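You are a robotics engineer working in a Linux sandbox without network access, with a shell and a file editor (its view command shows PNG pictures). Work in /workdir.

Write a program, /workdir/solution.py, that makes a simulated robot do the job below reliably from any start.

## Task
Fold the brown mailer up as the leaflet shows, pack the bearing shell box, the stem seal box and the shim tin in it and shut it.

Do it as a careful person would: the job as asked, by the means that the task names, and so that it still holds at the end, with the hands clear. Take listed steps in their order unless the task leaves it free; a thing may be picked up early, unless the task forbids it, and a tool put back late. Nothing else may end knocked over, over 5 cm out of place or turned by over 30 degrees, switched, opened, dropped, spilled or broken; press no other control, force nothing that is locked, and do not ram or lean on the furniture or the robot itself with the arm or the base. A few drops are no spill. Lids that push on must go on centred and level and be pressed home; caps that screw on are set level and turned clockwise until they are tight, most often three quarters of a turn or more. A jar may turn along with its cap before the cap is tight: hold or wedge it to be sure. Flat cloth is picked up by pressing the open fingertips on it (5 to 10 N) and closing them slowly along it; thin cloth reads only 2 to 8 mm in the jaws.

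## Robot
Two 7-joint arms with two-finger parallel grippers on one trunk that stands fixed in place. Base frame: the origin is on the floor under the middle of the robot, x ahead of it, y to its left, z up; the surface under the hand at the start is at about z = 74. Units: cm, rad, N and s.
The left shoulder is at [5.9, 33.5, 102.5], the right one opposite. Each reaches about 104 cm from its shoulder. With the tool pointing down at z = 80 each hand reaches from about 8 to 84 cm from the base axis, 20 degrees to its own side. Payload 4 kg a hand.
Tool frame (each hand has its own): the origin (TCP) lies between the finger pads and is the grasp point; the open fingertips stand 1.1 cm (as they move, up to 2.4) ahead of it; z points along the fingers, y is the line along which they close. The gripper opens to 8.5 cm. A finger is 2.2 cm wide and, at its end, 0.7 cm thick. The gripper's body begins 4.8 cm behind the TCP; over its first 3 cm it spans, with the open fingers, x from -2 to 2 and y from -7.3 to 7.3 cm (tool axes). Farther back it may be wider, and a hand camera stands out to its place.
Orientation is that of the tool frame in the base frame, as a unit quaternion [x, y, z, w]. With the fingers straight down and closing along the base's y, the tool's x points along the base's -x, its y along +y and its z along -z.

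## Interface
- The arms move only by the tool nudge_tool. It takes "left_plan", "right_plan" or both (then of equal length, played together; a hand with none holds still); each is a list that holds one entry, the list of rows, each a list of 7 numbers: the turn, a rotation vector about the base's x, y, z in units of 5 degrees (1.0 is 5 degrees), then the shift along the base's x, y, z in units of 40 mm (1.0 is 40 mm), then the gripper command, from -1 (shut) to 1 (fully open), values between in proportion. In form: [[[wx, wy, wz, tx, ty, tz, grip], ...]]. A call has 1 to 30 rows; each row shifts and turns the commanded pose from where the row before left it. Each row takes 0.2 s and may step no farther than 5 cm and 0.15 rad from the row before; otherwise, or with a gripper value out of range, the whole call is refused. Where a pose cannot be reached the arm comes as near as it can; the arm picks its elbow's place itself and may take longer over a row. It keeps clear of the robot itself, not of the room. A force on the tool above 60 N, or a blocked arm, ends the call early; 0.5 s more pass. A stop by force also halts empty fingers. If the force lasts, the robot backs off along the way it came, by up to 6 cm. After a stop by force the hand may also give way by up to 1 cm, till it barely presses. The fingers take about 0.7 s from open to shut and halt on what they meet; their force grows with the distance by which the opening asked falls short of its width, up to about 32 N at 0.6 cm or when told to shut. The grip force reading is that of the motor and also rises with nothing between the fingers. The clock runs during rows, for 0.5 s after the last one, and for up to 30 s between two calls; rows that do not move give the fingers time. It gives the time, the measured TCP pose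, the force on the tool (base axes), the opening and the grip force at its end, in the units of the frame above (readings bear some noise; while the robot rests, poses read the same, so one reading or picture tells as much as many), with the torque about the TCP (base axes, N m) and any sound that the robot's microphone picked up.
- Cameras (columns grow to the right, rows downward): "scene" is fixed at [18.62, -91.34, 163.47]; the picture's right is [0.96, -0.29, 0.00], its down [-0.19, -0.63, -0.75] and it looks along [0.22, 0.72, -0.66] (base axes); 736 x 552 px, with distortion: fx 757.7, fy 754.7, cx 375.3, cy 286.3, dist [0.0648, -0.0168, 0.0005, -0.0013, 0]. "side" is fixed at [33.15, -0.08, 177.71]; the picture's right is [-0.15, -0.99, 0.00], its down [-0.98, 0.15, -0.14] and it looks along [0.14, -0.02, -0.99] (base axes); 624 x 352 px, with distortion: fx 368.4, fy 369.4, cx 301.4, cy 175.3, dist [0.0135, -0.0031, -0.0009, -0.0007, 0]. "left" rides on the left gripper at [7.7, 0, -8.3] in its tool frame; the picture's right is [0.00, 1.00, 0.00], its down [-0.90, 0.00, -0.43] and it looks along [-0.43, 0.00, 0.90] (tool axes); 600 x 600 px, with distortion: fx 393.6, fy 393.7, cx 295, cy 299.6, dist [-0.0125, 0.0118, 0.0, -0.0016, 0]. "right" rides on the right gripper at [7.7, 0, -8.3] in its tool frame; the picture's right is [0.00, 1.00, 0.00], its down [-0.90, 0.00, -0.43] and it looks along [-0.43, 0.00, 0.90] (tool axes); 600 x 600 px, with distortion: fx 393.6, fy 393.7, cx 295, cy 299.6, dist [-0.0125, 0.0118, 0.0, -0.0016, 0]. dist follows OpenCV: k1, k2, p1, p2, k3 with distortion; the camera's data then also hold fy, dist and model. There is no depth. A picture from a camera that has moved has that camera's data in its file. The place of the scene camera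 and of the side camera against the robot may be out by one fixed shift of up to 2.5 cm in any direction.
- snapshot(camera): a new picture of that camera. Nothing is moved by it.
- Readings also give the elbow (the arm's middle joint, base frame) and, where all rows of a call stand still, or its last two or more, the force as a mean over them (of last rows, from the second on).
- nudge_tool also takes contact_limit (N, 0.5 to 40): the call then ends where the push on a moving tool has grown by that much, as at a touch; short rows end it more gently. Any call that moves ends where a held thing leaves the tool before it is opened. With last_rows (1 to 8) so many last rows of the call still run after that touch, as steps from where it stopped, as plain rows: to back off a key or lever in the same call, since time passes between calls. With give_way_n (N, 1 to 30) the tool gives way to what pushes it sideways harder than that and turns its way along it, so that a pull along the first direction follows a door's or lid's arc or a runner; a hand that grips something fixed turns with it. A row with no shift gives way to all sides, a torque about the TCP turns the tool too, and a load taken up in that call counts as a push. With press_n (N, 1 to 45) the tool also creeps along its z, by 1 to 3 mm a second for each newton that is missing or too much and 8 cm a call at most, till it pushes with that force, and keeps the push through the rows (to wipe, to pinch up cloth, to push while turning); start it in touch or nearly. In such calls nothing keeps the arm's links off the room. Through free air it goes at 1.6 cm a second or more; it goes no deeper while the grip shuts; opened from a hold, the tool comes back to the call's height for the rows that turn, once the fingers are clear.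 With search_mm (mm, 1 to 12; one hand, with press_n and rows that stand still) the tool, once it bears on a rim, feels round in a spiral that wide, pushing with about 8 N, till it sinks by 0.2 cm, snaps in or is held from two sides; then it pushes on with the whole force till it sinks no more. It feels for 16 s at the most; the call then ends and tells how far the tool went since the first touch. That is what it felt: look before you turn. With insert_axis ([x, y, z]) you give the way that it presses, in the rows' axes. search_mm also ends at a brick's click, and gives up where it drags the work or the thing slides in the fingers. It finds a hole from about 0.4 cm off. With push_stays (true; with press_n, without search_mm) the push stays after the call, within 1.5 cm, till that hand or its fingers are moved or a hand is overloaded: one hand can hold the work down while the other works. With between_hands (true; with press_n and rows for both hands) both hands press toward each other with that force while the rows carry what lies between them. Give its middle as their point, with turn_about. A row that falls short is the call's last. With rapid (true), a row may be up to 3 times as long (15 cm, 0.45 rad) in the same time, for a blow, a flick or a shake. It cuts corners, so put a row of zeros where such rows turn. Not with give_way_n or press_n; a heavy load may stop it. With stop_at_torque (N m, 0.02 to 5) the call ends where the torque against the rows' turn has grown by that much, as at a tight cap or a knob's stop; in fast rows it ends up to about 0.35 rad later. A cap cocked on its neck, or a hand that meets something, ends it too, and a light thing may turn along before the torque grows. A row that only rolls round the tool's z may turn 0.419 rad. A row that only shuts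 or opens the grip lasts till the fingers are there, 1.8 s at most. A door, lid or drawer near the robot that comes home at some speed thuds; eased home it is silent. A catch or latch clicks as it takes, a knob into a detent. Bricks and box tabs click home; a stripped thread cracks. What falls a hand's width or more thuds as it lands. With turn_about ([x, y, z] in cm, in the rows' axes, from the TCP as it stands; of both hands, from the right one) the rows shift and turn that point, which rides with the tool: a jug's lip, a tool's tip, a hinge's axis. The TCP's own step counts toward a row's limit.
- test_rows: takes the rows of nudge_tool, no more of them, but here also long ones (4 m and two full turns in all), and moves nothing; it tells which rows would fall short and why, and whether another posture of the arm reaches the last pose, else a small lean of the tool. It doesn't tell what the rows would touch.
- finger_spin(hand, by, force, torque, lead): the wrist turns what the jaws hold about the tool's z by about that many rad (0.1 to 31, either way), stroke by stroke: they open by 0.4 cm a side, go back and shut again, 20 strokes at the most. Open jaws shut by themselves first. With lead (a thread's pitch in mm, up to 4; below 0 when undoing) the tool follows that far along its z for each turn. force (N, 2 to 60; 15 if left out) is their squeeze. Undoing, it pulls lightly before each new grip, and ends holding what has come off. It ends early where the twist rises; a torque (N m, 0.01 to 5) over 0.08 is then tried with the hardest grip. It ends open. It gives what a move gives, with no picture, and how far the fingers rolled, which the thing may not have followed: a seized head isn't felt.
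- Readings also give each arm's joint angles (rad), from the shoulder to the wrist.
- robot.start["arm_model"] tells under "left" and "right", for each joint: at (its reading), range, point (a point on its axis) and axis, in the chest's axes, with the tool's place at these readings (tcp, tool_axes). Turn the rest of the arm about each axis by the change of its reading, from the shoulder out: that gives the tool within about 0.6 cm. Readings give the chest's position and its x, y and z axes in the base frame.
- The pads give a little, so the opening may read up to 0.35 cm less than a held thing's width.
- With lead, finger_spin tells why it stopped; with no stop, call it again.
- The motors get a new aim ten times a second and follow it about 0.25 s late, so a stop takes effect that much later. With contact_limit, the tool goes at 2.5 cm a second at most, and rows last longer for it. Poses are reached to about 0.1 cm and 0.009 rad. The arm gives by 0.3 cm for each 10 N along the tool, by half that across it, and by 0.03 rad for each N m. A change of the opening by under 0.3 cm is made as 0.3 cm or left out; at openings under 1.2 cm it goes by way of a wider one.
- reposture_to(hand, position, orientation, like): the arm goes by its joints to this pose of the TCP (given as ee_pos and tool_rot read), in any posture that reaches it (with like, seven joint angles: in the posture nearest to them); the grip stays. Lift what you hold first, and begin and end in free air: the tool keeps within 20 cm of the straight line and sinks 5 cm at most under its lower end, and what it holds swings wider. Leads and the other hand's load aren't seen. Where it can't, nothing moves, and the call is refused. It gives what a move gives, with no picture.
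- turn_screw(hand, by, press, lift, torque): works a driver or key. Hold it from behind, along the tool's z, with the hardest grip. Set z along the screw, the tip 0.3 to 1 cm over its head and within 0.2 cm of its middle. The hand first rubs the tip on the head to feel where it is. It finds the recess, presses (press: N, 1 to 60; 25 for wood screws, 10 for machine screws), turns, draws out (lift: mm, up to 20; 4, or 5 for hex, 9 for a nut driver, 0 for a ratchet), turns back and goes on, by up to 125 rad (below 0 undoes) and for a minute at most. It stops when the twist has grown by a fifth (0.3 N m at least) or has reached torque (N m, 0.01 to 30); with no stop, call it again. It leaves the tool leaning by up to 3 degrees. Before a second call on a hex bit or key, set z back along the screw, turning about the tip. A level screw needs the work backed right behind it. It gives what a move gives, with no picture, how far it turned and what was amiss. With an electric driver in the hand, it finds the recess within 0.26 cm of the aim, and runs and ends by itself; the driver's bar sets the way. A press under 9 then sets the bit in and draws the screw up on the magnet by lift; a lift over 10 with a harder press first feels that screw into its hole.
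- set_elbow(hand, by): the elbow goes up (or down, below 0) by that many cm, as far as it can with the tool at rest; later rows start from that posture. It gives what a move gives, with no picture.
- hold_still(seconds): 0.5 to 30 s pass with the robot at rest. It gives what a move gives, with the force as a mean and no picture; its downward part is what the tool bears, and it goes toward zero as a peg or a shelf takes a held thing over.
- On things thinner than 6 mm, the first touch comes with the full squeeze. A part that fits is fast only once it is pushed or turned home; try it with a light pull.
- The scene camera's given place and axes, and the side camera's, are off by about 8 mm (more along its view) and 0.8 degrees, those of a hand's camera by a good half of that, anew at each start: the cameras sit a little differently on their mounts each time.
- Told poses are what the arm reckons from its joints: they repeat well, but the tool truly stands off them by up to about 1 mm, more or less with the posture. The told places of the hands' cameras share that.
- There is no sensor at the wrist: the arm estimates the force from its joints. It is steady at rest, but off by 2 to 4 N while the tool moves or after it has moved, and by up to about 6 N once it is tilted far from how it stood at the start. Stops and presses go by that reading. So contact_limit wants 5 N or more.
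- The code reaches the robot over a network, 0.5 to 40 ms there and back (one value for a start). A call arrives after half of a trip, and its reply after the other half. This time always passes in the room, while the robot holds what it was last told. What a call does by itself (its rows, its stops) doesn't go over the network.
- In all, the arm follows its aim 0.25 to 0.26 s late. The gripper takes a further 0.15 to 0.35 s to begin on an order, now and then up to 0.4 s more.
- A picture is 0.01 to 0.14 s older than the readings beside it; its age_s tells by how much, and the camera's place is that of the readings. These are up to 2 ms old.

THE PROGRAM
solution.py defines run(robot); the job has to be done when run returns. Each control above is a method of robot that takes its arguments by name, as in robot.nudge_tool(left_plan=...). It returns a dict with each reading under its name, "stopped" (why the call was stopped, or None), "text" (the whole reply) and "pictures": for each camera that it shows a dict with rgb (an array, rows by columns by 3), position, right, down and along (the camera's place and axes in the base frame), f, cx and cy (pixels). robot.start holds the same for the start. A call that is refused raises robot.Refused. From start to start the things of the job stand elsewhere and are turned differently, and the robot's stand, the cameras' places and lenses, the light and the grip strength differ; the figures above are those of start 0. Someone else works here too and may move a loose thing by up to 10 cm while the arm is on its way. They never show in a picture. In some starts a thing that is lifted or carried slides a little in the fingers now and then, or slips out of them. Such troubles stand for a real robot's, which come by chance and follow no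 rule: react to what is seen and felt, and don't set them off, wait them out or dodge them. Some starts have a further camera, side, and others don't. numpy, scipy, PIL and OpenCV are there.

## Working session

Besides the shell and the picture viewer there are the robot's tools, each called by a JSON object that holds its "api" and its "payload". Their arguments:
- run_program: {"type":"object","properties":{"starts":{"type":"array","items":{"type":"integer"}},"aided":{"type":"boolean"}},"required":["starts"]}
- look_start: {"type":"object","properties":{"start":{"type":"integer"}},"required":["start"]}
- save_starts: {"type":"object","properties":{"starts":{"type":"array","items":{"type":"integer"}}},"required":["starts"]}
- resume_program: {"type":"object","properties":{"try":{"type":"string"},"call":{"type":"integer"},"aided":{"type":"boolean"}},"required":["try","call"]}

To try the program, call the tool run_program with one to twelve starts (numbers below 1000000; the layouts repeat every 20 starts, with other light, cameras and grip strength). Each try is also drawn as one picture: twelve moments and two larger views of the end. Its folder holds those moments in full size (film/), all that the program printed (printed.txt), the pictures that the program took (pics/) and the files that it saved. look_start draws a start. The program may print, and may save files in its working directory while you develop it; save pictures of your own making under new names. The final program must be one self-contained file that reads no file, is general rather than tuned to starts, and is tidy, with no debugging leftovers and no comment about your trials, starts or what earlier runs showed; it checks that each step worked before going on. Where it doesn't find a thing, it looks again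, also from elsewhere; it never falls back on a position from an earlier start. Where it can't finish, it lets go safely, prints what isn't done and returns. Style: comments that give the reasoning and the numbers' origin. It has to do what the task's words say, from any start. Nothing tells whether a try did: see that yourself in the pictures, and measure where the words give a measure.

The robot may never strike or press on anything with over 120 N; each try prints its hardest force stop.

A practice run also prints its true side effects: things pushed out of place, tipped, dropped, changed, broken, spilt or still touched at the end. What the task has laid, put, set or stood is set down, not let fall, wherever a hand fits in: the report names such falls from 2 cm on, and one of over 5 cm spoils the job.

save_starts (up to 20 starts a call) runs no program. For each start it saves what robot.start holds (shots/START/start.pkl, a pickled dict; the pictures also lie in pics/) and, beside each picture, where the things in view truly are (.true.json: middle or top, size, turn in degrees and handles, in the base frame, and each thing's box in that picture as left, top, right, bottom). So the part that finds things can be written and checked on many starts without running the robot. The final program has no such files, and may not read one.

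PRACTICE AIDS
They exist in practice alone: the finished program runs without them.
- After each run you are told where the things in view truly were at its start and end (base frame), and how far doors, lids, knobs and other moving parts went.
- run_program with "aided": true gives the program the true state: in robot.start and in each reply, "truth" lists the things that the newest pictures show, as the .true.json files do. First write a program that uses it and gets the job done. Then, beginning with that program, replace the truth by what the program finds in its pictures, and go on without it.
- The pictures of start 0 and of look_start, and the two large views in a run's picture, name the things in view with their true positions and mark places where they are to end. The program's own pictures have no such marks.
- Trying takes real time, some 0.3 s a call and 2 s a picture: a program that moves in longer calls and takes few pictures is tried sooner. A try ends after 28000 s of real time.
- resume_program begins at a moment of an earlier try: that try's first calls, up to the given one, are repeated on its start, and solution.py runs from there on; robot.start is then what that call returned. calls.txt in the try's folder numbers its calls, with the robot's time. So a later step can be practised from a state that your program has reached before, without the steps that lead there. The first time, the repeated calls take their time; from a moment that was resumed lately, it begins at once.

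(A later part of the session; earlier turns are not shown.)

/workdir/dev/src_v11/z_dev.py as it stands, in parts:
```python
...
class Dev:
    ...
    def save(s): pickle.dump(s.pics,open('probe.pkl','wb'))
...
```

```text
truly, parts that move: brown mailer left front ear turns from 90 (shut) to 0 (open) degrees: -0 at the start, -12.4 to 150.4 on the way, 89.5 at the end; brown mailer front wall turns from 90 (shut) to 0 (open) degrees: 0 at the start, 0 to 140.9 on the way, 89.3 at the end; brown mailer left outer wall turns from 90 (shut) to 0 (open) degrees: 0 at the start, 0 to 90.4 on the way, 89.6 at the end; brown mailer right inner wall turns from 90 (shut) to 0 (open) degrees: 0 at the start, 0 to 106.8 on the way, 89.5 at the end; brown mailer left wall top turns from 90 (shut) to 0 (open) degrees: 0 at the start, 0 to 95 on the way, 88.6 at the end; brown mailer right wall top turns from 90 (shut) to 0 (open) degrees: 0 at the start, 0 to 99.8 on the way, 89.9 at the end; brown mailer left inner wall turns from 90 (shut) to 0 (open) degrees: 0 at the start, 0 to 109.8 on the way, 90.8 at the end; brown mailer right outer wall turns from 90 (shut) to 0 (open) degrees: 0 at the start, 0 to 90.4 on the way, 89.6 at the end
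The mailer is folded, packed and shut.

start 306: the program ran to its end; ended at 700 s after 332 calls; force stops 0; side effects: none; picture: runs/092_start306/film.png
truly, at the start (base frame, cm): brown mailer middle [55.9, 2.5, 74.1], turned -82.0 degrees; bearing shell box middle [64.4, -29.8, 74.8], turned -10.0 degrees; brown mailer inside top [56.3, 2.5, 74.3], turned -82.0 degrees; stem seal box middle [64.0, 29.7, 74.8], turned -70.0 degrees; shim tin middle [53.5, -29.3, 74.8], turned -25.0 degrees; brown mailer left wall top middle [53.4, 19.9, 74.1], turned to 0.0 degrees (shut 90.0, open 0.0); brown mailer left inner wall middle [52.9, 23.6, 74.1], turned to 0.0 degrees (shut 90.0, open 0.0); brown mailer left outer wall middle [53.9, 16.1, 74.1], turned to 0.0 degrees (shut 90.0, open 0.0); brown mailer left front ear middle [44.7, 13.8, 74.1], turned to -0.0 degrees (shut 90.0, open 0.0); brown mailer right inner wall middle [58.9, -18.6, 74.1], turned to 0.0 degrees (shut 90.0, open 0.0); brown mailer right front ear middle [48.3, -11.5, 74.1], turned to -0.0 degrees (shut 90.0, open 0.0); brown mailer right wall top middle [58.4, -14.9, 74.1], turned to 0.0 degrees (shut 90.0, open 0.0); brown mailer left back ear middle [63.4, 16.5, 74.1], turned to 0.0 degrees (shut 90.0, open 0.0); brown mailer right outer wall middle [57.9, -11.2, 74.1], turned to 0.0 degrees (shut 90.0, open 0.0); brown mailer front wall middle [46.4, 1.1, 74.1], turned to 0.0 degrees (shut 90.0, open 0.0); brown mailer back wall middle [65.4, 3.9, 74.1], turned to -0.0 degrees (shut 90.0, open 0.0)
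truly, at the end (base frame, cm): brown mailer middle [49.2, 1.9, 74.1], turned -91.0 degrees; bearing shell box middle [50.6, -3.8, 75.1], turned -1.0 degrees; brown mailer inside top [49.6, 1.9, 74.3], turned -91.0 degrees; stem seal box middle [51.7, 7.6, 75.1], turned 179.0 degrees; brown mailer right wall top middle [49.1, -8.1, 81.0], turned to 90.5 degrees (shut 90.0, open 0.0); brown mailer left wall top middle [49.4, 11.9, 81.1], turned to 88.4 degrees (shut 90.0, open 0.0); brown mailer right front ear middle [45.7, -8.1, 77.5], turned to 89.5 degrees (shut 90.0, open 0.0); brown mailer left front ear middle [45.9, 11.9, 77.5], turned to 89.5 degrees (shut 90.0, open 0.0); brown mailer right lid wing middle [49.2, -7.2, 78.4], turned to 92.1 degrees (shut 90.0, open 0.0); brown mailer left lid wing middle [49.4, 11.1, 78.4], turned to 90.7 degrees (shut 90.0, open 0.0); brown mailer right outer wall middle [49.1, -8.5, 77.6], turned to 89.6 degrees (shut 90.0, open 0.0); brown mailer left outer wall middle [49.4, 12.2, 77.6], turned to 89.6 degrees (shut 90.0, open 0.0); brown mailer right inner wall middle [49.1, -7.8, 77.6], turned to 88.9 degrees (shut 90.0, open 0.0); brown mailer left inner wall middle [49.4, 11.5, 77.7], turned to 91.0 degrees (shut 90.0, open 0.0); brown mailer right back ear middle [52.5, -8.2, 77.4], turned to 89.6 degrees (shut 90.0, open 0.0); brown mailer left back ear middle [52.7, 11.9, 77.4], turned to 89.6 degrees (shut 90.0, open 0.0)
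truly, parts that move: brown mailer left wall top turns from 90 (shut) to 0 (open) degrees: 0 at the start, 0 to 91.7 on the way, 88.4 at the end; brown mailer left inner wall turns from 90 (shut) to 0 (open) degrees: 0 at the start, 0 to 109.6 on the way, 91 at the end; brown mailer left outer wall turns from 90 (shut) to 0 (open) degrees: 0 at the start, 0 to 90.4 on the way, 89.6 at the end; brown mailer left front ear turns from 90 (shut) to 0 (open) degrees: -0 at the start, -9.8 to 155.8 on the way, 89.5 at the end; brown mailer right inner wall turns from 90 (shut) to 0 (open) degrees: 0 at the start, 0 to 107.1 on the way, 88.9 at the end; brown mailer right front ear turns from 90 (shut) to 0 (open) degrees: -0 at the start, -9.8 to 150.8 on the way, 89.5 at the end; brown mailer right wall top turns from 90 (shut) to 0 (open) degrees: 0 at the start, 0 to 98.8 on the way, 90.5 at the end; brown mailer left back ear turns from 90 (shut) to 0 (open) degrees: 0 at the start, -36.2 to 147.3 on the way, 89.6 at the end
The mailer is folded, packed and shut.

start 307: the program ran to its end; ended at 732 s after 357 calls; force stops 0; side effects: none; picture: runs/092_start307/film.png
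truly, at the start (base frame, cm): brown mailer middle [46.7, 0.1, 74.1], turned -76.0 degrees; bearing shell box middle [42.5, -25.7, 74.8], turned -50.0 degrees; brown mailer inside top [47.1, 0.2, 74.3], turned -76.0 degrees; stem seal box middle [49.0, 31.6, 74.8], turned 85.0 degrees; shim tin middle [61.2, -24.1, 74.8], turned -19.0 degrees; brown mailer right inner wall middle [51.8, -20.6, 74.1], turned to 0.0 degrees (shut 90.0, open 0.0); brown mailer right wall top middle [50.9, -17.0, 74.1], turned to 0.0 degrees (shut 90.0, open 0.0); brown mailer right outer wall middle [50.0, -13.3, 74.1], turned to 0.0 degrees (shut 90.0, open 0.0); brown mailer left back ear middle [52.8, 14.8, 74.1], turned to 0.0 degrees (shut 90.0, open 0.0); brown mailer right front ear middle [40.5, -14.5, 74.1], turned to -0.0 degrees (shut 90.0, open 0.0); brown mailer right back ear middle [58.9, -10.0, 74.1], turned to 0.0 degrees (shut 90.0, open 0.0); brown mailer left outer wall middle [43.3, 13.5, 74.1], turned to 0.0 degrees (shut 90.0, open 0.0); brown mailer left wall top middle [42.4, 17.2, 74.1], turned to 0.0 degrees (shut 90.0, open 0.0); brown mailer left inner wall middle [41.5, 20.8, 74.1], turned to 0.0 degrees (shut 90.0, open 0.0); brown mailer left lid wing middle [62.4, 16.2, 74.1], turned to 0.0 degrees (shut 90.0, open 0.0); brown mailer back wall middle [56.0, 2.4, 74.1], turned to -0.0 degrees (shut 90.0, open 0.0)
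truly, at the end (base frame, cm): brown mailer middle [45.4, 0.1, 74.1], turned -91.0 degrees; bearing shell box middle [46.8, -5.2, 75.1], turned 3.0 degrees; brown mailer inside top [45.8, 0.1, 74.3], turned -91.0 degrees; stem seal box middle [47.8, 5.8, 75.1], turned -1.0 degrees; shim tin middle [43.4, 0.7, 75.1], turned -11.0 degrees; brown mailer right wall top middle [45.3, -9.9, 81.1], turned to 89.8 degrees (shut 90.0, open 0.0); brown mailer left wall top middle [45.5, 10.1, 81.0], turned to 90.7 degrees (shut 90.0, open 0.0); brown mailer right front ear middle [41.8, -9.9, 77.5], turned to 89.5 degrees (shut 90.0, open 0.0); brown mailer right lid wing middle [45.3, -9.0, 78.4], turned to 92.1 degrees (shut 90.0, open 0.0); brown mailer left front ear middle [42.1, 10.1, 77.5], turned to 89.5 degrees (shut 90.0, open 0.0); brown mailer right outer wall middle [45.3, -10.3, 77.6], turned to 89.6 degrees (shut 90.0, open 0.0); brown mailer left lid wing middle [45.5, 9.3, 78.4], turned to 90.8 degrees (shut 90.0, open 0.0); brown mailer right inner wall middle [45.3, -9.5, 77.7], turned to 89.6 degrees (shut 90.0, open 0.0); brown mailer left outer wall middle [45.5, 10.4, 77.6], turned to 89.6 degrees (shut 90.0, open 0.0); brown mailer left inner wall middle [45.5, 9.7, 77.6], turned to 88.7 degrees (shut 90.0, open 0.0); brown mailer right back ear middle [48.6, -10.0, 77.4], turned to 89.6 degrees (shut 90.0, open 0.0)
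truly, parts that move: brown mailer right inner wall turns from 90 (shut) to 0 (open) degrees: 0 at the start, 0 to 109 on the way, 89.6 at the end; brown mailer right wall top turns from 90 (shut) to 0 (open) degrees: 0 at the start, 0 to 99 on the way, 89.8 at the end; brown mailer right outer wall turns from 90 (shut) to 0 (open) degrees: 0 at the start, 0 to 90.4 on the way, 89.6 at the end; brown mailer left back ear turns from 90 (shut) to 0 (open) degrees: 0 at the start, -36.1 to 145.8 on the way, 89.5 at the end; brown mailer right front ear turns from 90 (shut) to 0 (open) degrees: -0 at the start, -10.5 to 150.4 on the way, 89.5 at the end; brown mailer right back ear turns from 90 (shut) to 0 (open) degrees: 0 at the start, -18.8 to 148 on the way, 89.6 at the end; brown mailer left outer wall turns from 90 (shut) to 0 (open) degrees: 0 at the start, 0 to 90.4 on the way, 89.6 at the end; brown mailer left wall top turns from 90 (shut) to 0 (open) degrees: 0 at the start, 0 to 97.3 on the way, 90.7 at the end
The mailer is folded, packed and shut.

start 308: the program ran to its end; ended at 713 s after 342 calls; force stops 0; side effects: none; picture: runs/092_start308/film.png
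truly, at the start (base frame, cm): brown mailer middle [49.3, 3.4, 74.1], turned -88.0 degrees; bearing shell box middle [43.7, -29.4, 74.8], turned -174.0 degrees; brown mailer inside top [49.7, 3.4, 74.3], turned -88.0 degrees; stem seal box middle [58.2, 35.8, 74.8], turned 175.0 degrees; shim tin middle [72.9, -16.8, 74.8], turned -79.0 degrees; brown mailer right inner wall middle [50.0, -17.9, 74.2], turned to 0.0 degrees (shut 90.0, open 0.0); brown mailer right wall top middle [49.8, -14.2, 74.2], turned to 0.0 degrees (shut 90.0, open 0.0); brown mailer right outer wall middle [49.7, -10.4, 74.1], turned to -0.0 degrees (shut 90.0, open 0.0); brown mailer right back ear middle [59.2, -9.1, 74.1], turned to 0.0 degrees (shut 90.0, open 0.0); brown mailer right front ear middle [40.2, -9.7, 74.2], turned to -0.0 degrees (shut 90.0, open 0.0); brown mailer left wall top middle [48.7, 21.0, 74.1], turned to 0.0 degrees (shut 90.0, open 0.0); brown mailer left outer wall middle [48.8, 17.2, 74.1], turned to -0.0 degrees (shut 90.0, open 0.0); brown mailer left inner wall middle [48.6, 24.7, 74.1], turned to 0.0 degrees (shut 90.0, open 0.0); brown mailer left back ear middle [58.3, 16.4, 74.1], turned to 0.0 degrees (shut 90.0, open 0.0); brown mailer right lid wing middle [68.7, -7.8, 74.2], turned to 0.0 degrees (shut 90.0, open 0.0); brown mailer left front ear middle [39.4, 15.8, 74.1], turned to -0.0 degrees (shut 90.0, open 0.0)
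truly, at the end (base frame, cm): brown mailer middle [44.0, 1.8, 74.1], turned -91.0 degrees; bearing shell box middle [45.5, -4.2, 75.1], turned -179.0 degrees; brown mailer inside top [44.4, 1.8, 74.3], turned -91.0 degrees; stem seal box middle [46.6, 7.5, 75.1], turned -1.0 degrees; shim tin middle [42.1, 2.3, 75.1], turned -74.0 degrees; brown mailer left wall top middle [44.2, 11.8, 81.1], turned to 90.4 degrees (shut 90.0, open 0.0); brown mailer right wall top middle [43.9, -8.2, 81.1], turned to 90.3 degrees (shut 90.0, open 0.0); brown mailer left front ear middle [40.8, 11.9, 77.5], turned to 89.5 degrees (shut 90.0, open 0.0); brown mailer right front ear middle [40.4, -8.2, 77.5], turned to 89.5 degrees (shut 90.0, open 0.0); brown mailer left lid wing middle [44.3, 11.0, 78.3], turned to 89.6 degrees (shut 90.0, open 0.0); brown mailer left outer wall middle [44.2, 12.2, 77.6], turned to 89.6 degrees (shut 90.0, open 0.0); brown mailer right lid wing middle [44.0, -7.3, 78.3], turned to 92.4 degrees (shut 90.0, open 0.0); brown mailer right outer wall middle [43.9, -8.5, 77.6], turned to 89.6 degrees (shut 90.0, open 0.0); brown mailer left inner wall middle [44.2, 11.4, 77.6], turned to 89.0 degrees (shut 90.0, open 0.0); brown mailer right inner wall middle [43.9, -7.8, 77.6], turned to 89.1 degrees (shut 90.0, open 0.0); brown mailer left back ear middle [47.5, 11.8, 77.4], turned to 89.6 degrees (shut 90.0, open 0.0)
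truly, parts that move: brown mailer right inner wall turns from 90 (shut) to 0 (open) degrees: 0 at the start, 0 to 99.8 on the way, 89.1 at the end; brown mailer right wall top turns from 90 (shut) to 0 (open) degrees: 0 at the start, 0 to 98.5 on the way, 90.3 at the end; brown mailer right outer wall turns from 90 (shut) to 0 (open) degrees: -0 at the start, -0 to 90.4 on the way, 89.6 at the end; brown mailer right back ear turns from 90 (shut) to 0 (open) degrees: 0 at the start, -35.6 to 144.1 on the way, 89.6 at the end; brown mailer right front ear turns from 90 (shut) to 0 (open) degrees: -0 at the start, -10.2 to 154.4 on the way, 89.5 at the end; brown mailer left wall top turns from 90 (shut) to 0 (open) degrees: 0 at the start, 0 to 93 on the way, 90.4 at the end; brown mailer left outer wall turns from 90 (shut) to 0 (open) degrees: -0 at the start, -0 to 90.4 on the way, 89.6 at the end; brown mailer left inner wall turns from 90 (shut) to 0 (open) degrees: 0 at the start, 0 to 107.5 on the way, 89 at the end
The mailer is folded, packed and shut.

start 309: the program ran to its end; ended at 706 s after 343 calls; force stops 0; side effects: none; picture: runs/092_start309/film.png
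truly, at the start (base frame, cm): brown mailer middle [46.7, 0.3, 74.1], turned -75.0 degrees; bearing shell box middle [58.8, -29.0, 74.8], turned 77.0 degrees; brown mailer inside top [47.1, 0.4, 74.3], turned -75.0 degrees; stem seal box middle [71.8, 31.5, 74.8], turned 83.0 degrees; shim tin middle [65.6, -18.5, 74.8], turned 151.0 degrees; brown mailer right inner wall middle [52.3, -20.2, 74.1], turned to 0.0 degrees (shut 90.0, open 0.0); brown mailer left wall top middle [42.1, 17.3, 74.1], turned to 0.0 degrees (shut 90.0, open 0.0); brown mailer left inner wall middle [41.2, 20.9, 74.1], turned to 0.0 degrees (shut 90.0, open 0.0); brown mailer left outer wall middle [43.1, 13.6, 74.1], turned to 0.0 degrees (shut 90.0, open 0.0); brown mailer right wall top middle [51.4, -16.6, 74.1], turned to 0.0 degrees (shut 90.0, open 0.0); brown mailer left back ear middle [52.5, 15.1, 74.1], turned to 0.0 degrees (shut 90.0, open 0.0); brown mailer right front ear middle [41.0, -14.5, 74.1], turned to -0.0 degrees (shut 90.0, open 0.0); brown mailer right outer wall middle [50.4, -13.0, 74.1], turned to 0.0 degrees (shut 90.0, open 0.0); brown mailer left front ear middle [34.3, 10.2, 74.1], turned to -0.0 degrees (shut 90.0, open 0.0); brown mailer right back ear middle [59.2, -9.5, 74.1], turned to 0.0 degrees (shut 90.0, open 0.0); brown mailer left lid wing middle [62.1, 16.7, 74.1], turned to 0.0 degrees (shut 90.0, open 0.0)
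truly, at the end (base frame, cm): brown mailer middle [45.5, 0.3, 74.1], turned -90.0 degrees; bearing shell box middle [46.9, -5.7, 75.1], turned -178.0 degrees; brown mailer inside top [45.9, 0.3, 74.3], turned -90.0 degrees; stem seal box middle [47.7, 6.2, 75.1], turned 0.0 degrees; shim tin middle [43.6, 0.8, 75.1], turned 163.0 degrees; brown mailer right wall top middle [45.5, -9.7, 81.1], turned to 88.5 degrees (shut 90.0, open 0.0); brown mailer left wall top middle [45.4, 10.3, 81.0], turned to 90.7 degrees (shut 90.0, open 0.0); brown mailer right front ear middle [42.1, -9.8, 77.5], turned to 89.5 degrees (shut 90.0, open 0.0); brown mailer right lid wing middle [45.6, -8.7, 78.4], turned to 94.4 degrees (shut 90.0, open 0.0); brown mailer left front ear middle [42.0, 10.3, 77.5], turned to 89.5 degrees (shut 90.0, open 0.0); brown mailer left lid wing middle [45.4, 9.4, 78.4], turned to 91.6 degrees (shut 90.0, open 0.0); brown mailer right outer wall middle [45.5, -10.1, 77.6], turned to 89.6 degrees (shut 90.0, open 0.0); brown mailer left outer wall middle [45.4, 10.6, 77.6], turned to 89.6 degrees (shut 90.0, open 0.0); brown mailer right inner wall middle [45.5, -9.4, 77.7], turned to 90.9 degrees (shut 90.0, open 0.0); brown mailer left inner wall middle [45.4, 9.9, 77.6], turned to 88.7 degrees (shut 90.0, open 0.0); brown mailer right back ear middle [48.9, -9.7, 77.4], turned to 89.6 degrees (shut 90.0, open 0.0)
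truly, parts that move: brown mailer right inner wall turns from 90 (shut) to 0 (open) degrees: 0 at the start, 0 to 109 on the way, 90.9 at the end; brown mailer left wall top turns from 90 (shut) to 0 (open) degrees: 0 at the start, 0 to 98.8 on the way, 90.7 at the end; brown mailer left inner wall turns from 90 (shut) to 0 (open) degrees: 0 at the start, 0 to 109.7 on the way, 88.7 at the end; brown mailer left outer wall turns from 90 (shut) to 0 (open) degrees: 0 at the start, 0 to 90.4 on the way, 89.6 at the end; brown mailer right wall top turns from 90 (shut) to 0 (open) degrees: 0 at the start, 0 to 98.8 on the way, 88.5 at the end; brown mailer left back ear turns from 90 (shut) to 0 (open) degrees: 0 at the start, -36.1 to 147.7 on the way, 89.6 at the end; brown mailer right front ear turns from 90 (shut) to 0 (open) degrees: -0 at the start, -13.3 to 149.5 on the way, 89.5 at the end; brown mailer right outer wall turns from 90 (shut) to 0 (open) degrees: 0 at the start, 0 to 90.4 on the way, 89.6 at the end
The mailer is folded, packed and shut.

start 311: the program ran to its end; ended at 729 s after 343 calls; force stops 0; side effects: none; picture: runs/092_start311/film.png
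truly, at the start (base frame, cm): brown mailer middle [42.0, -12.3, 74.1], turned -69.0 degrees; bearing shell box middle [62.9, -30.6, 74.8], turned 147.0 degrees; brown mailer inside top [42.4, -12.2, 74.3], turned -69.0 degrees; stem seal box middle [51.9, 23.5, 74.8], turned 111.0 degrees; shim tin middle [58.3, -40.0, 74.8], turned -162.0 degrees; brown mailer left lid wing middle [55.5, 5.6, 74.1], turned to 0.0 degrees (shut 90.0, open 0.0); brown mailer left back ear middle [46.2, 3.0, 74.1], turned to 0.0 degrees (shut 90.0, open 0.0); brown mailer right inner wall middle [49.8, -32.2, 74.1], turned to 0.0 degrees (shut 90.0, open 0.0); brown mailer right wall top middle [48.4, -28.7, 74.1], turned to 0.0 degrees (shut 90.0, open 0.0); brown mailer lid middle [59.7, -5.4, 74.1], turned to -0.0 degrees (shut 90.0, open 0.0); brown mailer right outer wall middle [47.0, -25.2, 74.1], turned to 0.0 degrees (shut 90.0, open 0.0); brown mailer back wall middle [51.0, -8.8, 74.1], turned to -0.0 degrees (shut 90.0, open 0.0); brown mailer right front ear middle [37.8, -27.7, 74.1], turned to -0.0 degrees (shut 90.0, open 0.0); brown mailer tuck flap middle [68.2, -2.1, 74.1], turned to -0.0 degrees (shut 90.0, open 0.0); brown mailer left outer wall middle [37.0, 0.5, 74.1], turned to 0.0 degrees (shut 90.0, open 0.0); brown mailer left wall top middle [35.6, 4.1, 74.1], turned to 0.0 degrees (shut 90.0, open 0.0)
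truly, at the end (base frame, cm): brown mailer middle [44.6, -8.0, 74.1], turned -89.0 degrees; bearing shell box middle [45.8, -13.8, 75.1], turned -179.0 degrees; brown mailer inside top [45.0, -8.0, 74.3], turned -89.0 degrees; stem seal box middle [46.9, -2.6, 75.1], turned 0.0 degrees; shim tin middle [42.6, -7.8, 75.1], turned -134.0 degrees; brown mailer left wall top middle [44.5, 2.0, 81.1], turned to 86.4 degrees (shut 90.0, open 0.0); brown mailer right wall top middle [44.7, -18.1, 81.0], turned to 91.7 degrees (shut 90.0, open 0.0); brown mailer left front ear middle [41.1, 1.9, 77.5], turned to 89.5 degrees (shut 90.0, open 0.0); brown mailer right front ear middle [41.3, -18.1, 77.5], turned to 89.5 degrees (shut 90.0, open 0.0); brown mailer left lid wing middle [44.5, 1.2, 78.5], turned to 90.2 degrees (shut 90.0, open 0.0); brown mailer right lid wing middle [44.7, -17.3, 78.5], turned to 89.5 degrees (shut 90.0, open 0.0); brown mailer left outer wall middle [44.5, 2.3, 77.6], turned to 89.6 degrees (shut 90.0, open 0.0); brown mailer right outer wall middle [44.7, -18.4, 77.6], turned to 89.6 degrees (shut 90.0, open 0.0); brown mailer left inner wall middle [44.5, 1.6, 77.7], turned to 93.0 degrees (shut 90.0, open 0.0); brown mailer right inner wall middle [44.7, -17.7, 77.6], turned to 87.7 degrees (shut 90.0, open 0.0); brown mailer left back ear middle [47.9, 2.0, 77.4], turned to 89.6 degrees (shut 90.0, open 0.0)
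truly, parts that move: brown mailer left lid wing turns from 90 (shut) to 0 (open) degrees: 0 at the start, -10.9 to 156.7 on the way, 90.2 at the end; brown mailer left back ear turns from 90 (shut) to 0 (open) degrees: 0 at the start, -34.3 to 146.3 on the way, 89.6 at the end; brown mailer right inner wall turns from 90 (shut) to 0 (open) degrees: 0 at the start, 0 to 102.4 on the way, 87.7 at the end; brown mailer right wall top turns from 90 (shut) to 0 (open) degrees: 0 at the start, 0 to 99.9 on the way, 91.7 at the end; brown mailer lid turns from 90 (shut) to 0 (open) degrees: -0 at the start, -1.3 to 89 on the way, 89 at the end; brown mailer right outer wall turns from 90 (shut) to 0 (open) degrees: 0 at the start, 0 to 90.4 on the way, 89.6 at the end; brown mailer back wall turns from 90 (shut) to 0 (open) degrees: -0 at the start, -0.1 to 148.7 on the way, 91.1 at the end; brown mailer right front ear turns from 90 (shut) to 0 (open) degrees: -0 at the start, -7.7 to 154.3 on the way, 89.5 at the end
The mailer is folded, packed and shut.

start 313: the program ran to its end; ended at 734 s after 360 calls; force stops 0; side effects: none; picture: runs/092_start313/film.png
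truly, at the start (base frame, cm): brown mailer middle [56.3, 6.7, 74.1], turned -99.0 degrees; bearing shell box middle [66.8, -29.2, 74.8], turned 166.0 degrees; brown mailer inside top [56.7, 6.7, 74.3], turned -99.0 degrees; stem seal box middle [72.5, 31.4, 74.8], turned -86.0 degrees; shim tin middle [56.4, -34.4, 74.8], turned -159.0 degrees; brown mailer left front ear middle [48.9, 20.8, 74.1], turned to -0.0 degrees (shut 90.0, open 0.0); brown mailer left outer wall middle [58.4, 20.4, 74.1], turned to 0.0 degrees (shut 90.0, open 0.0); brown mailer left wall top middle [59.0, 24.1, 74.1], turned to 0.0 degrees (shut 90.0, open 0.0); brown mailer left inner wall middle [59.5, 27.8, 74.1], turned to 0.0 degrees (shut 90.0, open 0.0); brown mailer right inner wall middle [53.1, -14.3, 74.1], turned to 0.0 degrees (shut 90.0, open 0.0); brown mailer front wall middle [46.8, 8.2, 74.1], turned to 0.0 degrees (shut 90.0, open 0.0); brown mailer right wall top middle [53.6, -10.6, 74.1], turned to 0.0 degrees (shut 90.0, open 0.0); brown mailer left back ear middle [67.6, 17.9, 74.1], turned to 0.0 degrees (shut 90.0, open 0.0); brown mailer right outer wall middle [54.2, -6.9, 74.1], turned to 0.0 degrees (shut 90.0, open 0.0); brown mailer right back ear middle [63.7, -7.3, 74.1], turned to 0.0 degrees (shut 90.0, open 0.0); brown mailer back wall middle [65.8, 5.3, 74.1], turned to -0.0 degrees (shut 90.0, open 0.0)
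truly, at the end (base frame, cm): brown mailer middle [49.4, 1.4, 74.1], turned -91.0 degrees; bearing shell box middle [50.6, -4.9, 75.1], turned -179.0 degrees; brown mailer inside top [49.8, 1.4, 74.3], turned -91.0 degrees; stem seal box middle [51.8, 7.0, 75.1], turned 179.0 degrees; shim tin middle [47.3, 1.7, 75.1], turned -140.0 degrees; brown mailer left wall top middle [49.6, 11.4, 81.1], turned to 84.7 degrees (shut 90.0, open 0.0); brown mailer right wall top middle [49.2, -8.6, 81.1], turned to 88.8 degrees (shut 90.0, open 0.0); brown mailer left front ear middle [46.1, 11.4, 77.5], turned to 89.5 degrees (shut 90.0, open 0.0); brown mailer right front ear middle [45.8, -8.6, 77.5], turned to 89.5 degrees (shut 90.0, open 0.0); brown mailer left lid wing middle [49.6, 10.5, 78.3], turned to 91.7 degrees (shut 90.0, open 0.0); brown mailer left outer wall middle [49.6, 11.7, 77.6], turned to 89.6 degrees (shut 90.0, open 0.0); brown mailer right lid wing middle [49.3, -7.8, 78.3], turned to 89.9 degrees (shut 90.0, open 0.0); brown mailer right outer wall middle [49.2, -9.0, 77.6], turned to 89.6 degrees (shut 90.0, open 0.0); brown mailer left inner wall middle [49.6, 11.0, 77.7], turned to 94.7 degrees (shut 90.0, open 0.0); brown mailer right inner wall middle [49.3, -8.3, 77.7], turned to 90.6 degrees (shut 90.0, open 0.0); brown mailer left back ear middle [52.9, 11.3, 77.4], turned to 89.6 degrees (shut 90.0, open 0.0)
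truly, parts that move: brown mailer left front ear turns from 90 (shut) to 0 (open) degrees: -0 at the start, -6.6 to 159.5 on the way, 89.5 at the end; brown mailer left outer wall turns from 90 (shut) to 0 (open) degrees: 0 at the start, 0 to 90.5 on the way, 89.6 at the end; brown mailer left wall top turns from 90 (shut) to 0 (open) degrees: 0 at the start, 0 to 90.3 on the way, 84.7 at the end; brown mailer left inner wall turns from 90 (shut) to 0 (open) degrees: 0 at the start, 0 to 109.5 on the way, 94.7 at the end; brown mailer right inner wall turns from 90 (shut) to 0 (open) degrees: 0 at the start, 0 to 109.1 on the way, 90.6 at the end; brown mailer front wall turns from 90 (shut) to 0 (open) degrees: 0 at the start, 0 to 138.2 on the way, 89.3 at the end; brown mailer right wall top turns from 90 (shut) to 0 (open) degrees: 0 at the start, 0 to 98.4 on the way, 88.8 at the end; brown mailer left back ear turns from 90 (shut) to 0 (open) degrees: 0 at the start, -14.5 to 144.4 on the way, 89.6 at the end
The mailer is folded, packed and shut.

start 316: the program ran to its end; ended at 724 s after 345 calls; force stops 0; side effects: none; picture: runs/092_start316/film.png
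truly, at the start (base frame, cm): brown mailer middle [49.2, 6.4, 74.1], turned -56.0 degrees; bearing shell box middle [48.3, -29.4, 74.8], turned -146.0 degrees; brown mailer inside top [49.5, 6.6, 74.3], turned -56.0 degrees; stem seal box middle [55.4, 37.1, 74.8], turned -24.0 degrees; shim tin middle [67.6, -38.8, 74.8], turned -36.0 degrees; brown mailer left back ear middle [49.8, 22.3, 74.1], turned to 0.0 degrees (shut 90.0, open 0.0); brown mailer back wall middle [57.1, 11.8, 74.1], turned to -0.0 degrees (shut 90.0, open 0.0); brown mailer left outer wall middle [41.4, 17.8, 74.1], turned to 0.0 degrees (shut 90.0, open 0.0); brown mailer left lid wing middle [58.3, 26.9, 74.1], turned to 0.0 degrees (shut 90.0, open 0.0); brown mailer left wall top middle [39.3, 20.9, 74.1], turned to 0.0 degrees (shut 90.0, open 0.0); brown mailer lid middle [64.9, 17.1, 74.1], turned to -0.0 degrees (shut 90.0, open 0.0); brown mailer left inner wall middle [37.2, 24.0, 74.1], turned to 0.0 degrees (shut 90.0, open 0.0); brown mailer left front ear middle [34.2, 11.6, 74.1], turned to -0.0 degrees (shut 90.0, open 0.0); brown mailer front wall middle [41.3, 1.0, 74.1], turned to 0.0 degrees (shut 90.0, open 0.0); brown mailer right front ear middle [48.5, -9.5, 74.1], turned to -0.0 degrees (shut 90.0, open 0.0); brown mailer right back ear middle [64.2, 1.2, 74.1], turned to 0.0 degrees (shut 90.0, open 0.0)
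truly, at the end (base frame, cm): brown mailer middle [44.4, 1.5, 74.1], turned -91.0 degrees; bearing shell box middle [46.0, -4.0, 75.1], turned 0.0 degrees; brown mailer inside top [44.8, 1.5, 74.3], turned -91.0 degrees; stem seal box middle [46.8, 7.2, 75.1], turned 178.0 degrees; shim tin middle [42.6, 2.0, 75.1], turned -12.0 degrees; brown mailer right wall top middle [44.2, -8.5, 81.0], turned to 91.0 degrees (shut 90.0, open 0.0); brown mailer left wall top middle [44.6, 11.6, 81.1], turned to 90.2 degrees (shut 90.0, open 0.0); brown mailer right front ear middle [40.8, -8.4, 77.5], turned to 89.5 degrees (shut 90.0, open 0.0); brown mailer right lid wing middle [44.3, -7.6, 78.4], turned to 91.6 degrees (shut 90.0, open 0.0); brown mailer left front ear middle [41.2, 11.6, 77.5], turned to 89.5 degrees (shut 90.0, open 0.0); brown mailer right outer wall middle [44.2, -8.8, 77.6], turned to 89.6 degrees (shut 90.0, open 0.0); brown mailer left lid wing middle [44.6, 10.7, 78.4], turned to 91.5 degrees (shut 90.0, open 0.0); brown mailer right inner wall middle [44.2, -8.1, 77.6], turned to 88.4 degrees (shut 90.0, open 0.0); brown mailer left outer wall middle [44.6, 11.9, 77.6], turned to 89.6 degrees (shut 90.0, open 0.0); brown mailer left inner wall middle [44.6, 11.2, 77.6], turned to 89.2 degrees (shut 90.0, open 0.0); brown mailer right back ear middle [47.6, -8.5, 77.4], turned to 89.6 degrees (shut 90.0, open 0.0)
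truly, parts that move: brown mailer left back ear turns from 90 (shut) to 0 (open) degrees: 0 at the start, -36 to 146.1 on the way, 89.5 at the end; brown mailer back wall turns from 90 (shut) to 0 (open) degrees: -0 at the start, -0 to 150.3 on the way, 91.1 at the end; brown mailer left outer wall turns from 90 (shut) to 0 (open) degrees: 0 at the start, 0 to 90.4 on the way, 89.6 at the end; brown mailer left lid wing turns from 90 (shut) to 0 (open) degrees: 0 at the start, -9.4 to 157.3 on the way, 91.5 at the end; brown mailer left wall top turns from 90 (shut) to 0 (open) degrees: 0 at the start, 0 to 95.1 on the way, 90.2 at the end; brown mailer lid turns from 90 (shut) to 0 (open) degrees: -0 at the start, -1.6 to 89.9 on the way, 89.9 at the end; brown mailer left inner wall turns from 90 (shut) to 0 (open) degrees: 0 at the start, 0 to 109.4 on the way, 89.2 at the end; brown mailer left front ear turns from 90 (shut) to 0 (open) degrees: -0 at the start, -10.5 to 159.7 on the way, 89.5 at the end
The mailer is folded, packed and shut.
```

```bash
cd /workdir && md5sum solution.py && ls runs/092_start306 runs/092_start306/film && ls runs/092_start306/pics | tail -30 | tr '\n' ' ' && python3 - <<'E'
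import glob
from PIL import Image, ImageDraw
runs=sorted(glob.glob('runs/092_*'))
W=Image.new('RGB',(5*400,2*300))
for i,r in enumerate(runs):
    f=sorted(glob.glob(r+'/film/*.png'))[-1]
    im=Image.open(f).convert('RGB'); print(r,f.split('/')[-1],im.size)
    im.thumbnail((400,300)); ImageDraw.Draw(im).text((5,5),r[-3:],fill=(255,255,0)); W.paste(im,(400*(i%5),300*(i//5)))
W.save('dev/a.png')
E
```

```text
ba741f48befcf30d9876845da66a7318  solution.py
runs/092_start306:
calls.txt
film
film.png
pics
printed.txt
solution.py

runs/092_start306/film:
00_0s.png
01_26s.png
02_67s.png
03_99s.png
04_126s.png
05_160s.png
06_230s.png
07_292s.png
08_364s.png
09_450s.png
10_624s.png
11_700s.png
298_right.json 298_right.png 302_right.json 302_right.png 305_left.json 305_left.png 306_right.json 306_right.png 312_right.json 312_right.png 314_left.json 314_left.png 315_right.json 315_right.png 322_left.json 322_left.png 343_left.json 343_left.png 344_right.json 344_right.png 351_right.json 351_right.png 363_left.json 363_left.png 364_right.json 364_right.png 379_left.json 379_left.png 380_right.json 380_right.png runs/092_start302 11_769s.png (640, 400)
runs/092_start303 11_788s.png (640, 400)
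runs/092_start305 11_700s.png (640, 400)
runs/092_start306 11_700s.png (640, 400)
runs/092_start307 11_732s.png (640, 400)
runs/092_start308 11_713s.png (640, 400)
runs/092_start309 11_706s.png (640, 400)
runs/092_start311 11_729s.png (640, 400)
runs/092_start313 11_734s.png (640, 400)
runs/092_start316 11_724s.png (640, 400)
```

View /workdir/dev/a.png

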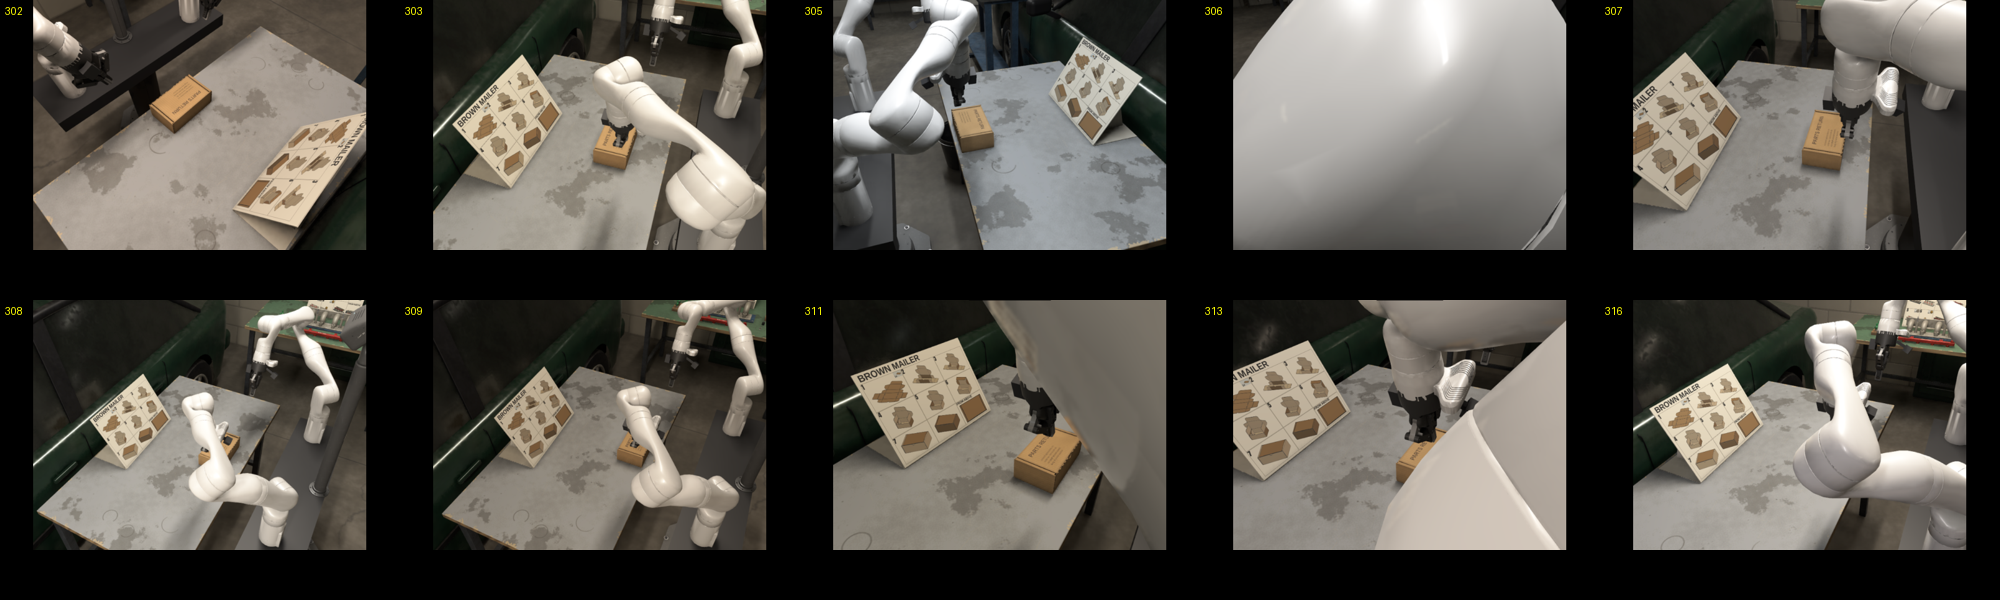

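```bash
cd /workdir; md5sum solution.py; ls runs/092_start306/pics | tail -60; cat runs/092_start306/printed.txt; ls runs/092_start316/pics | tail -8; cat runs/092_start316/printed.txt
```

```text
ba741f48befcf30d9876845da66a7318  solution.py
256_right.json
256_right.png
259_left.json
259_left.png
260_right.json
260_right.png
268_right.json
268_right.png
270_left.json
270_left.png
271_right.json
271_right.png
273_left.json
273_left.png
275_left.json
275_left.png
279_left.json
279_left.png
282_right.json
282_right.png
283_left.json
283_left.png
291_left.json
291_left.png
293_left.json
293_left.png
294_right.json
294_right.png
296_right.json
296_right.png
298_right.json
298_right.png
302_right.json
302_right.png
305_left.json
305_left.png
306_right.json
306_right.png
312_right.json
312_right.png
314_left.json
314_left.png
315_right.json
315_right.png
322_left.json
322_left.png
343_left.json
343_left.png
344_right.json
344_right.png
351_right.json
351_right.png
363_left.json
363_left.png
364_right.json
364_right.png
379_left.json
379_left.png
380_right.json
380_right.png
The mailer is folded, packed and shut.
374_left.json
374_left.png
375_right.json
375_right.png
390_left.json
390_left.png
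391_right.json
391_right.png
The mailer is folded, packed and shut.
```

```bash
cd /workdir; python3 - <<'E'
from PIL import Image, ImageDraw
fs=['runs/092_start306/pics/'+n for n in ['312_right.png','314_left.png','315_right.png','322_left.png','379_left.png','380_right.png']]+['runs/092_start316/pics/390_left.png','runs/092_start316/pics/391_right.png']
W=Image.new('RGB',(4*450,2*450))
for i,f in enumerate(fs):
    im=Image.open(f).convert('RGB').resize((450,450))
    ImageDraw.Draw(im).text((5,5),f[5:],fill=(255,0,0))
    W.paste(im,((i%4)*450,(i//4)*450))
W.save('dev/a.png')
E
```

```text
(no output)
```

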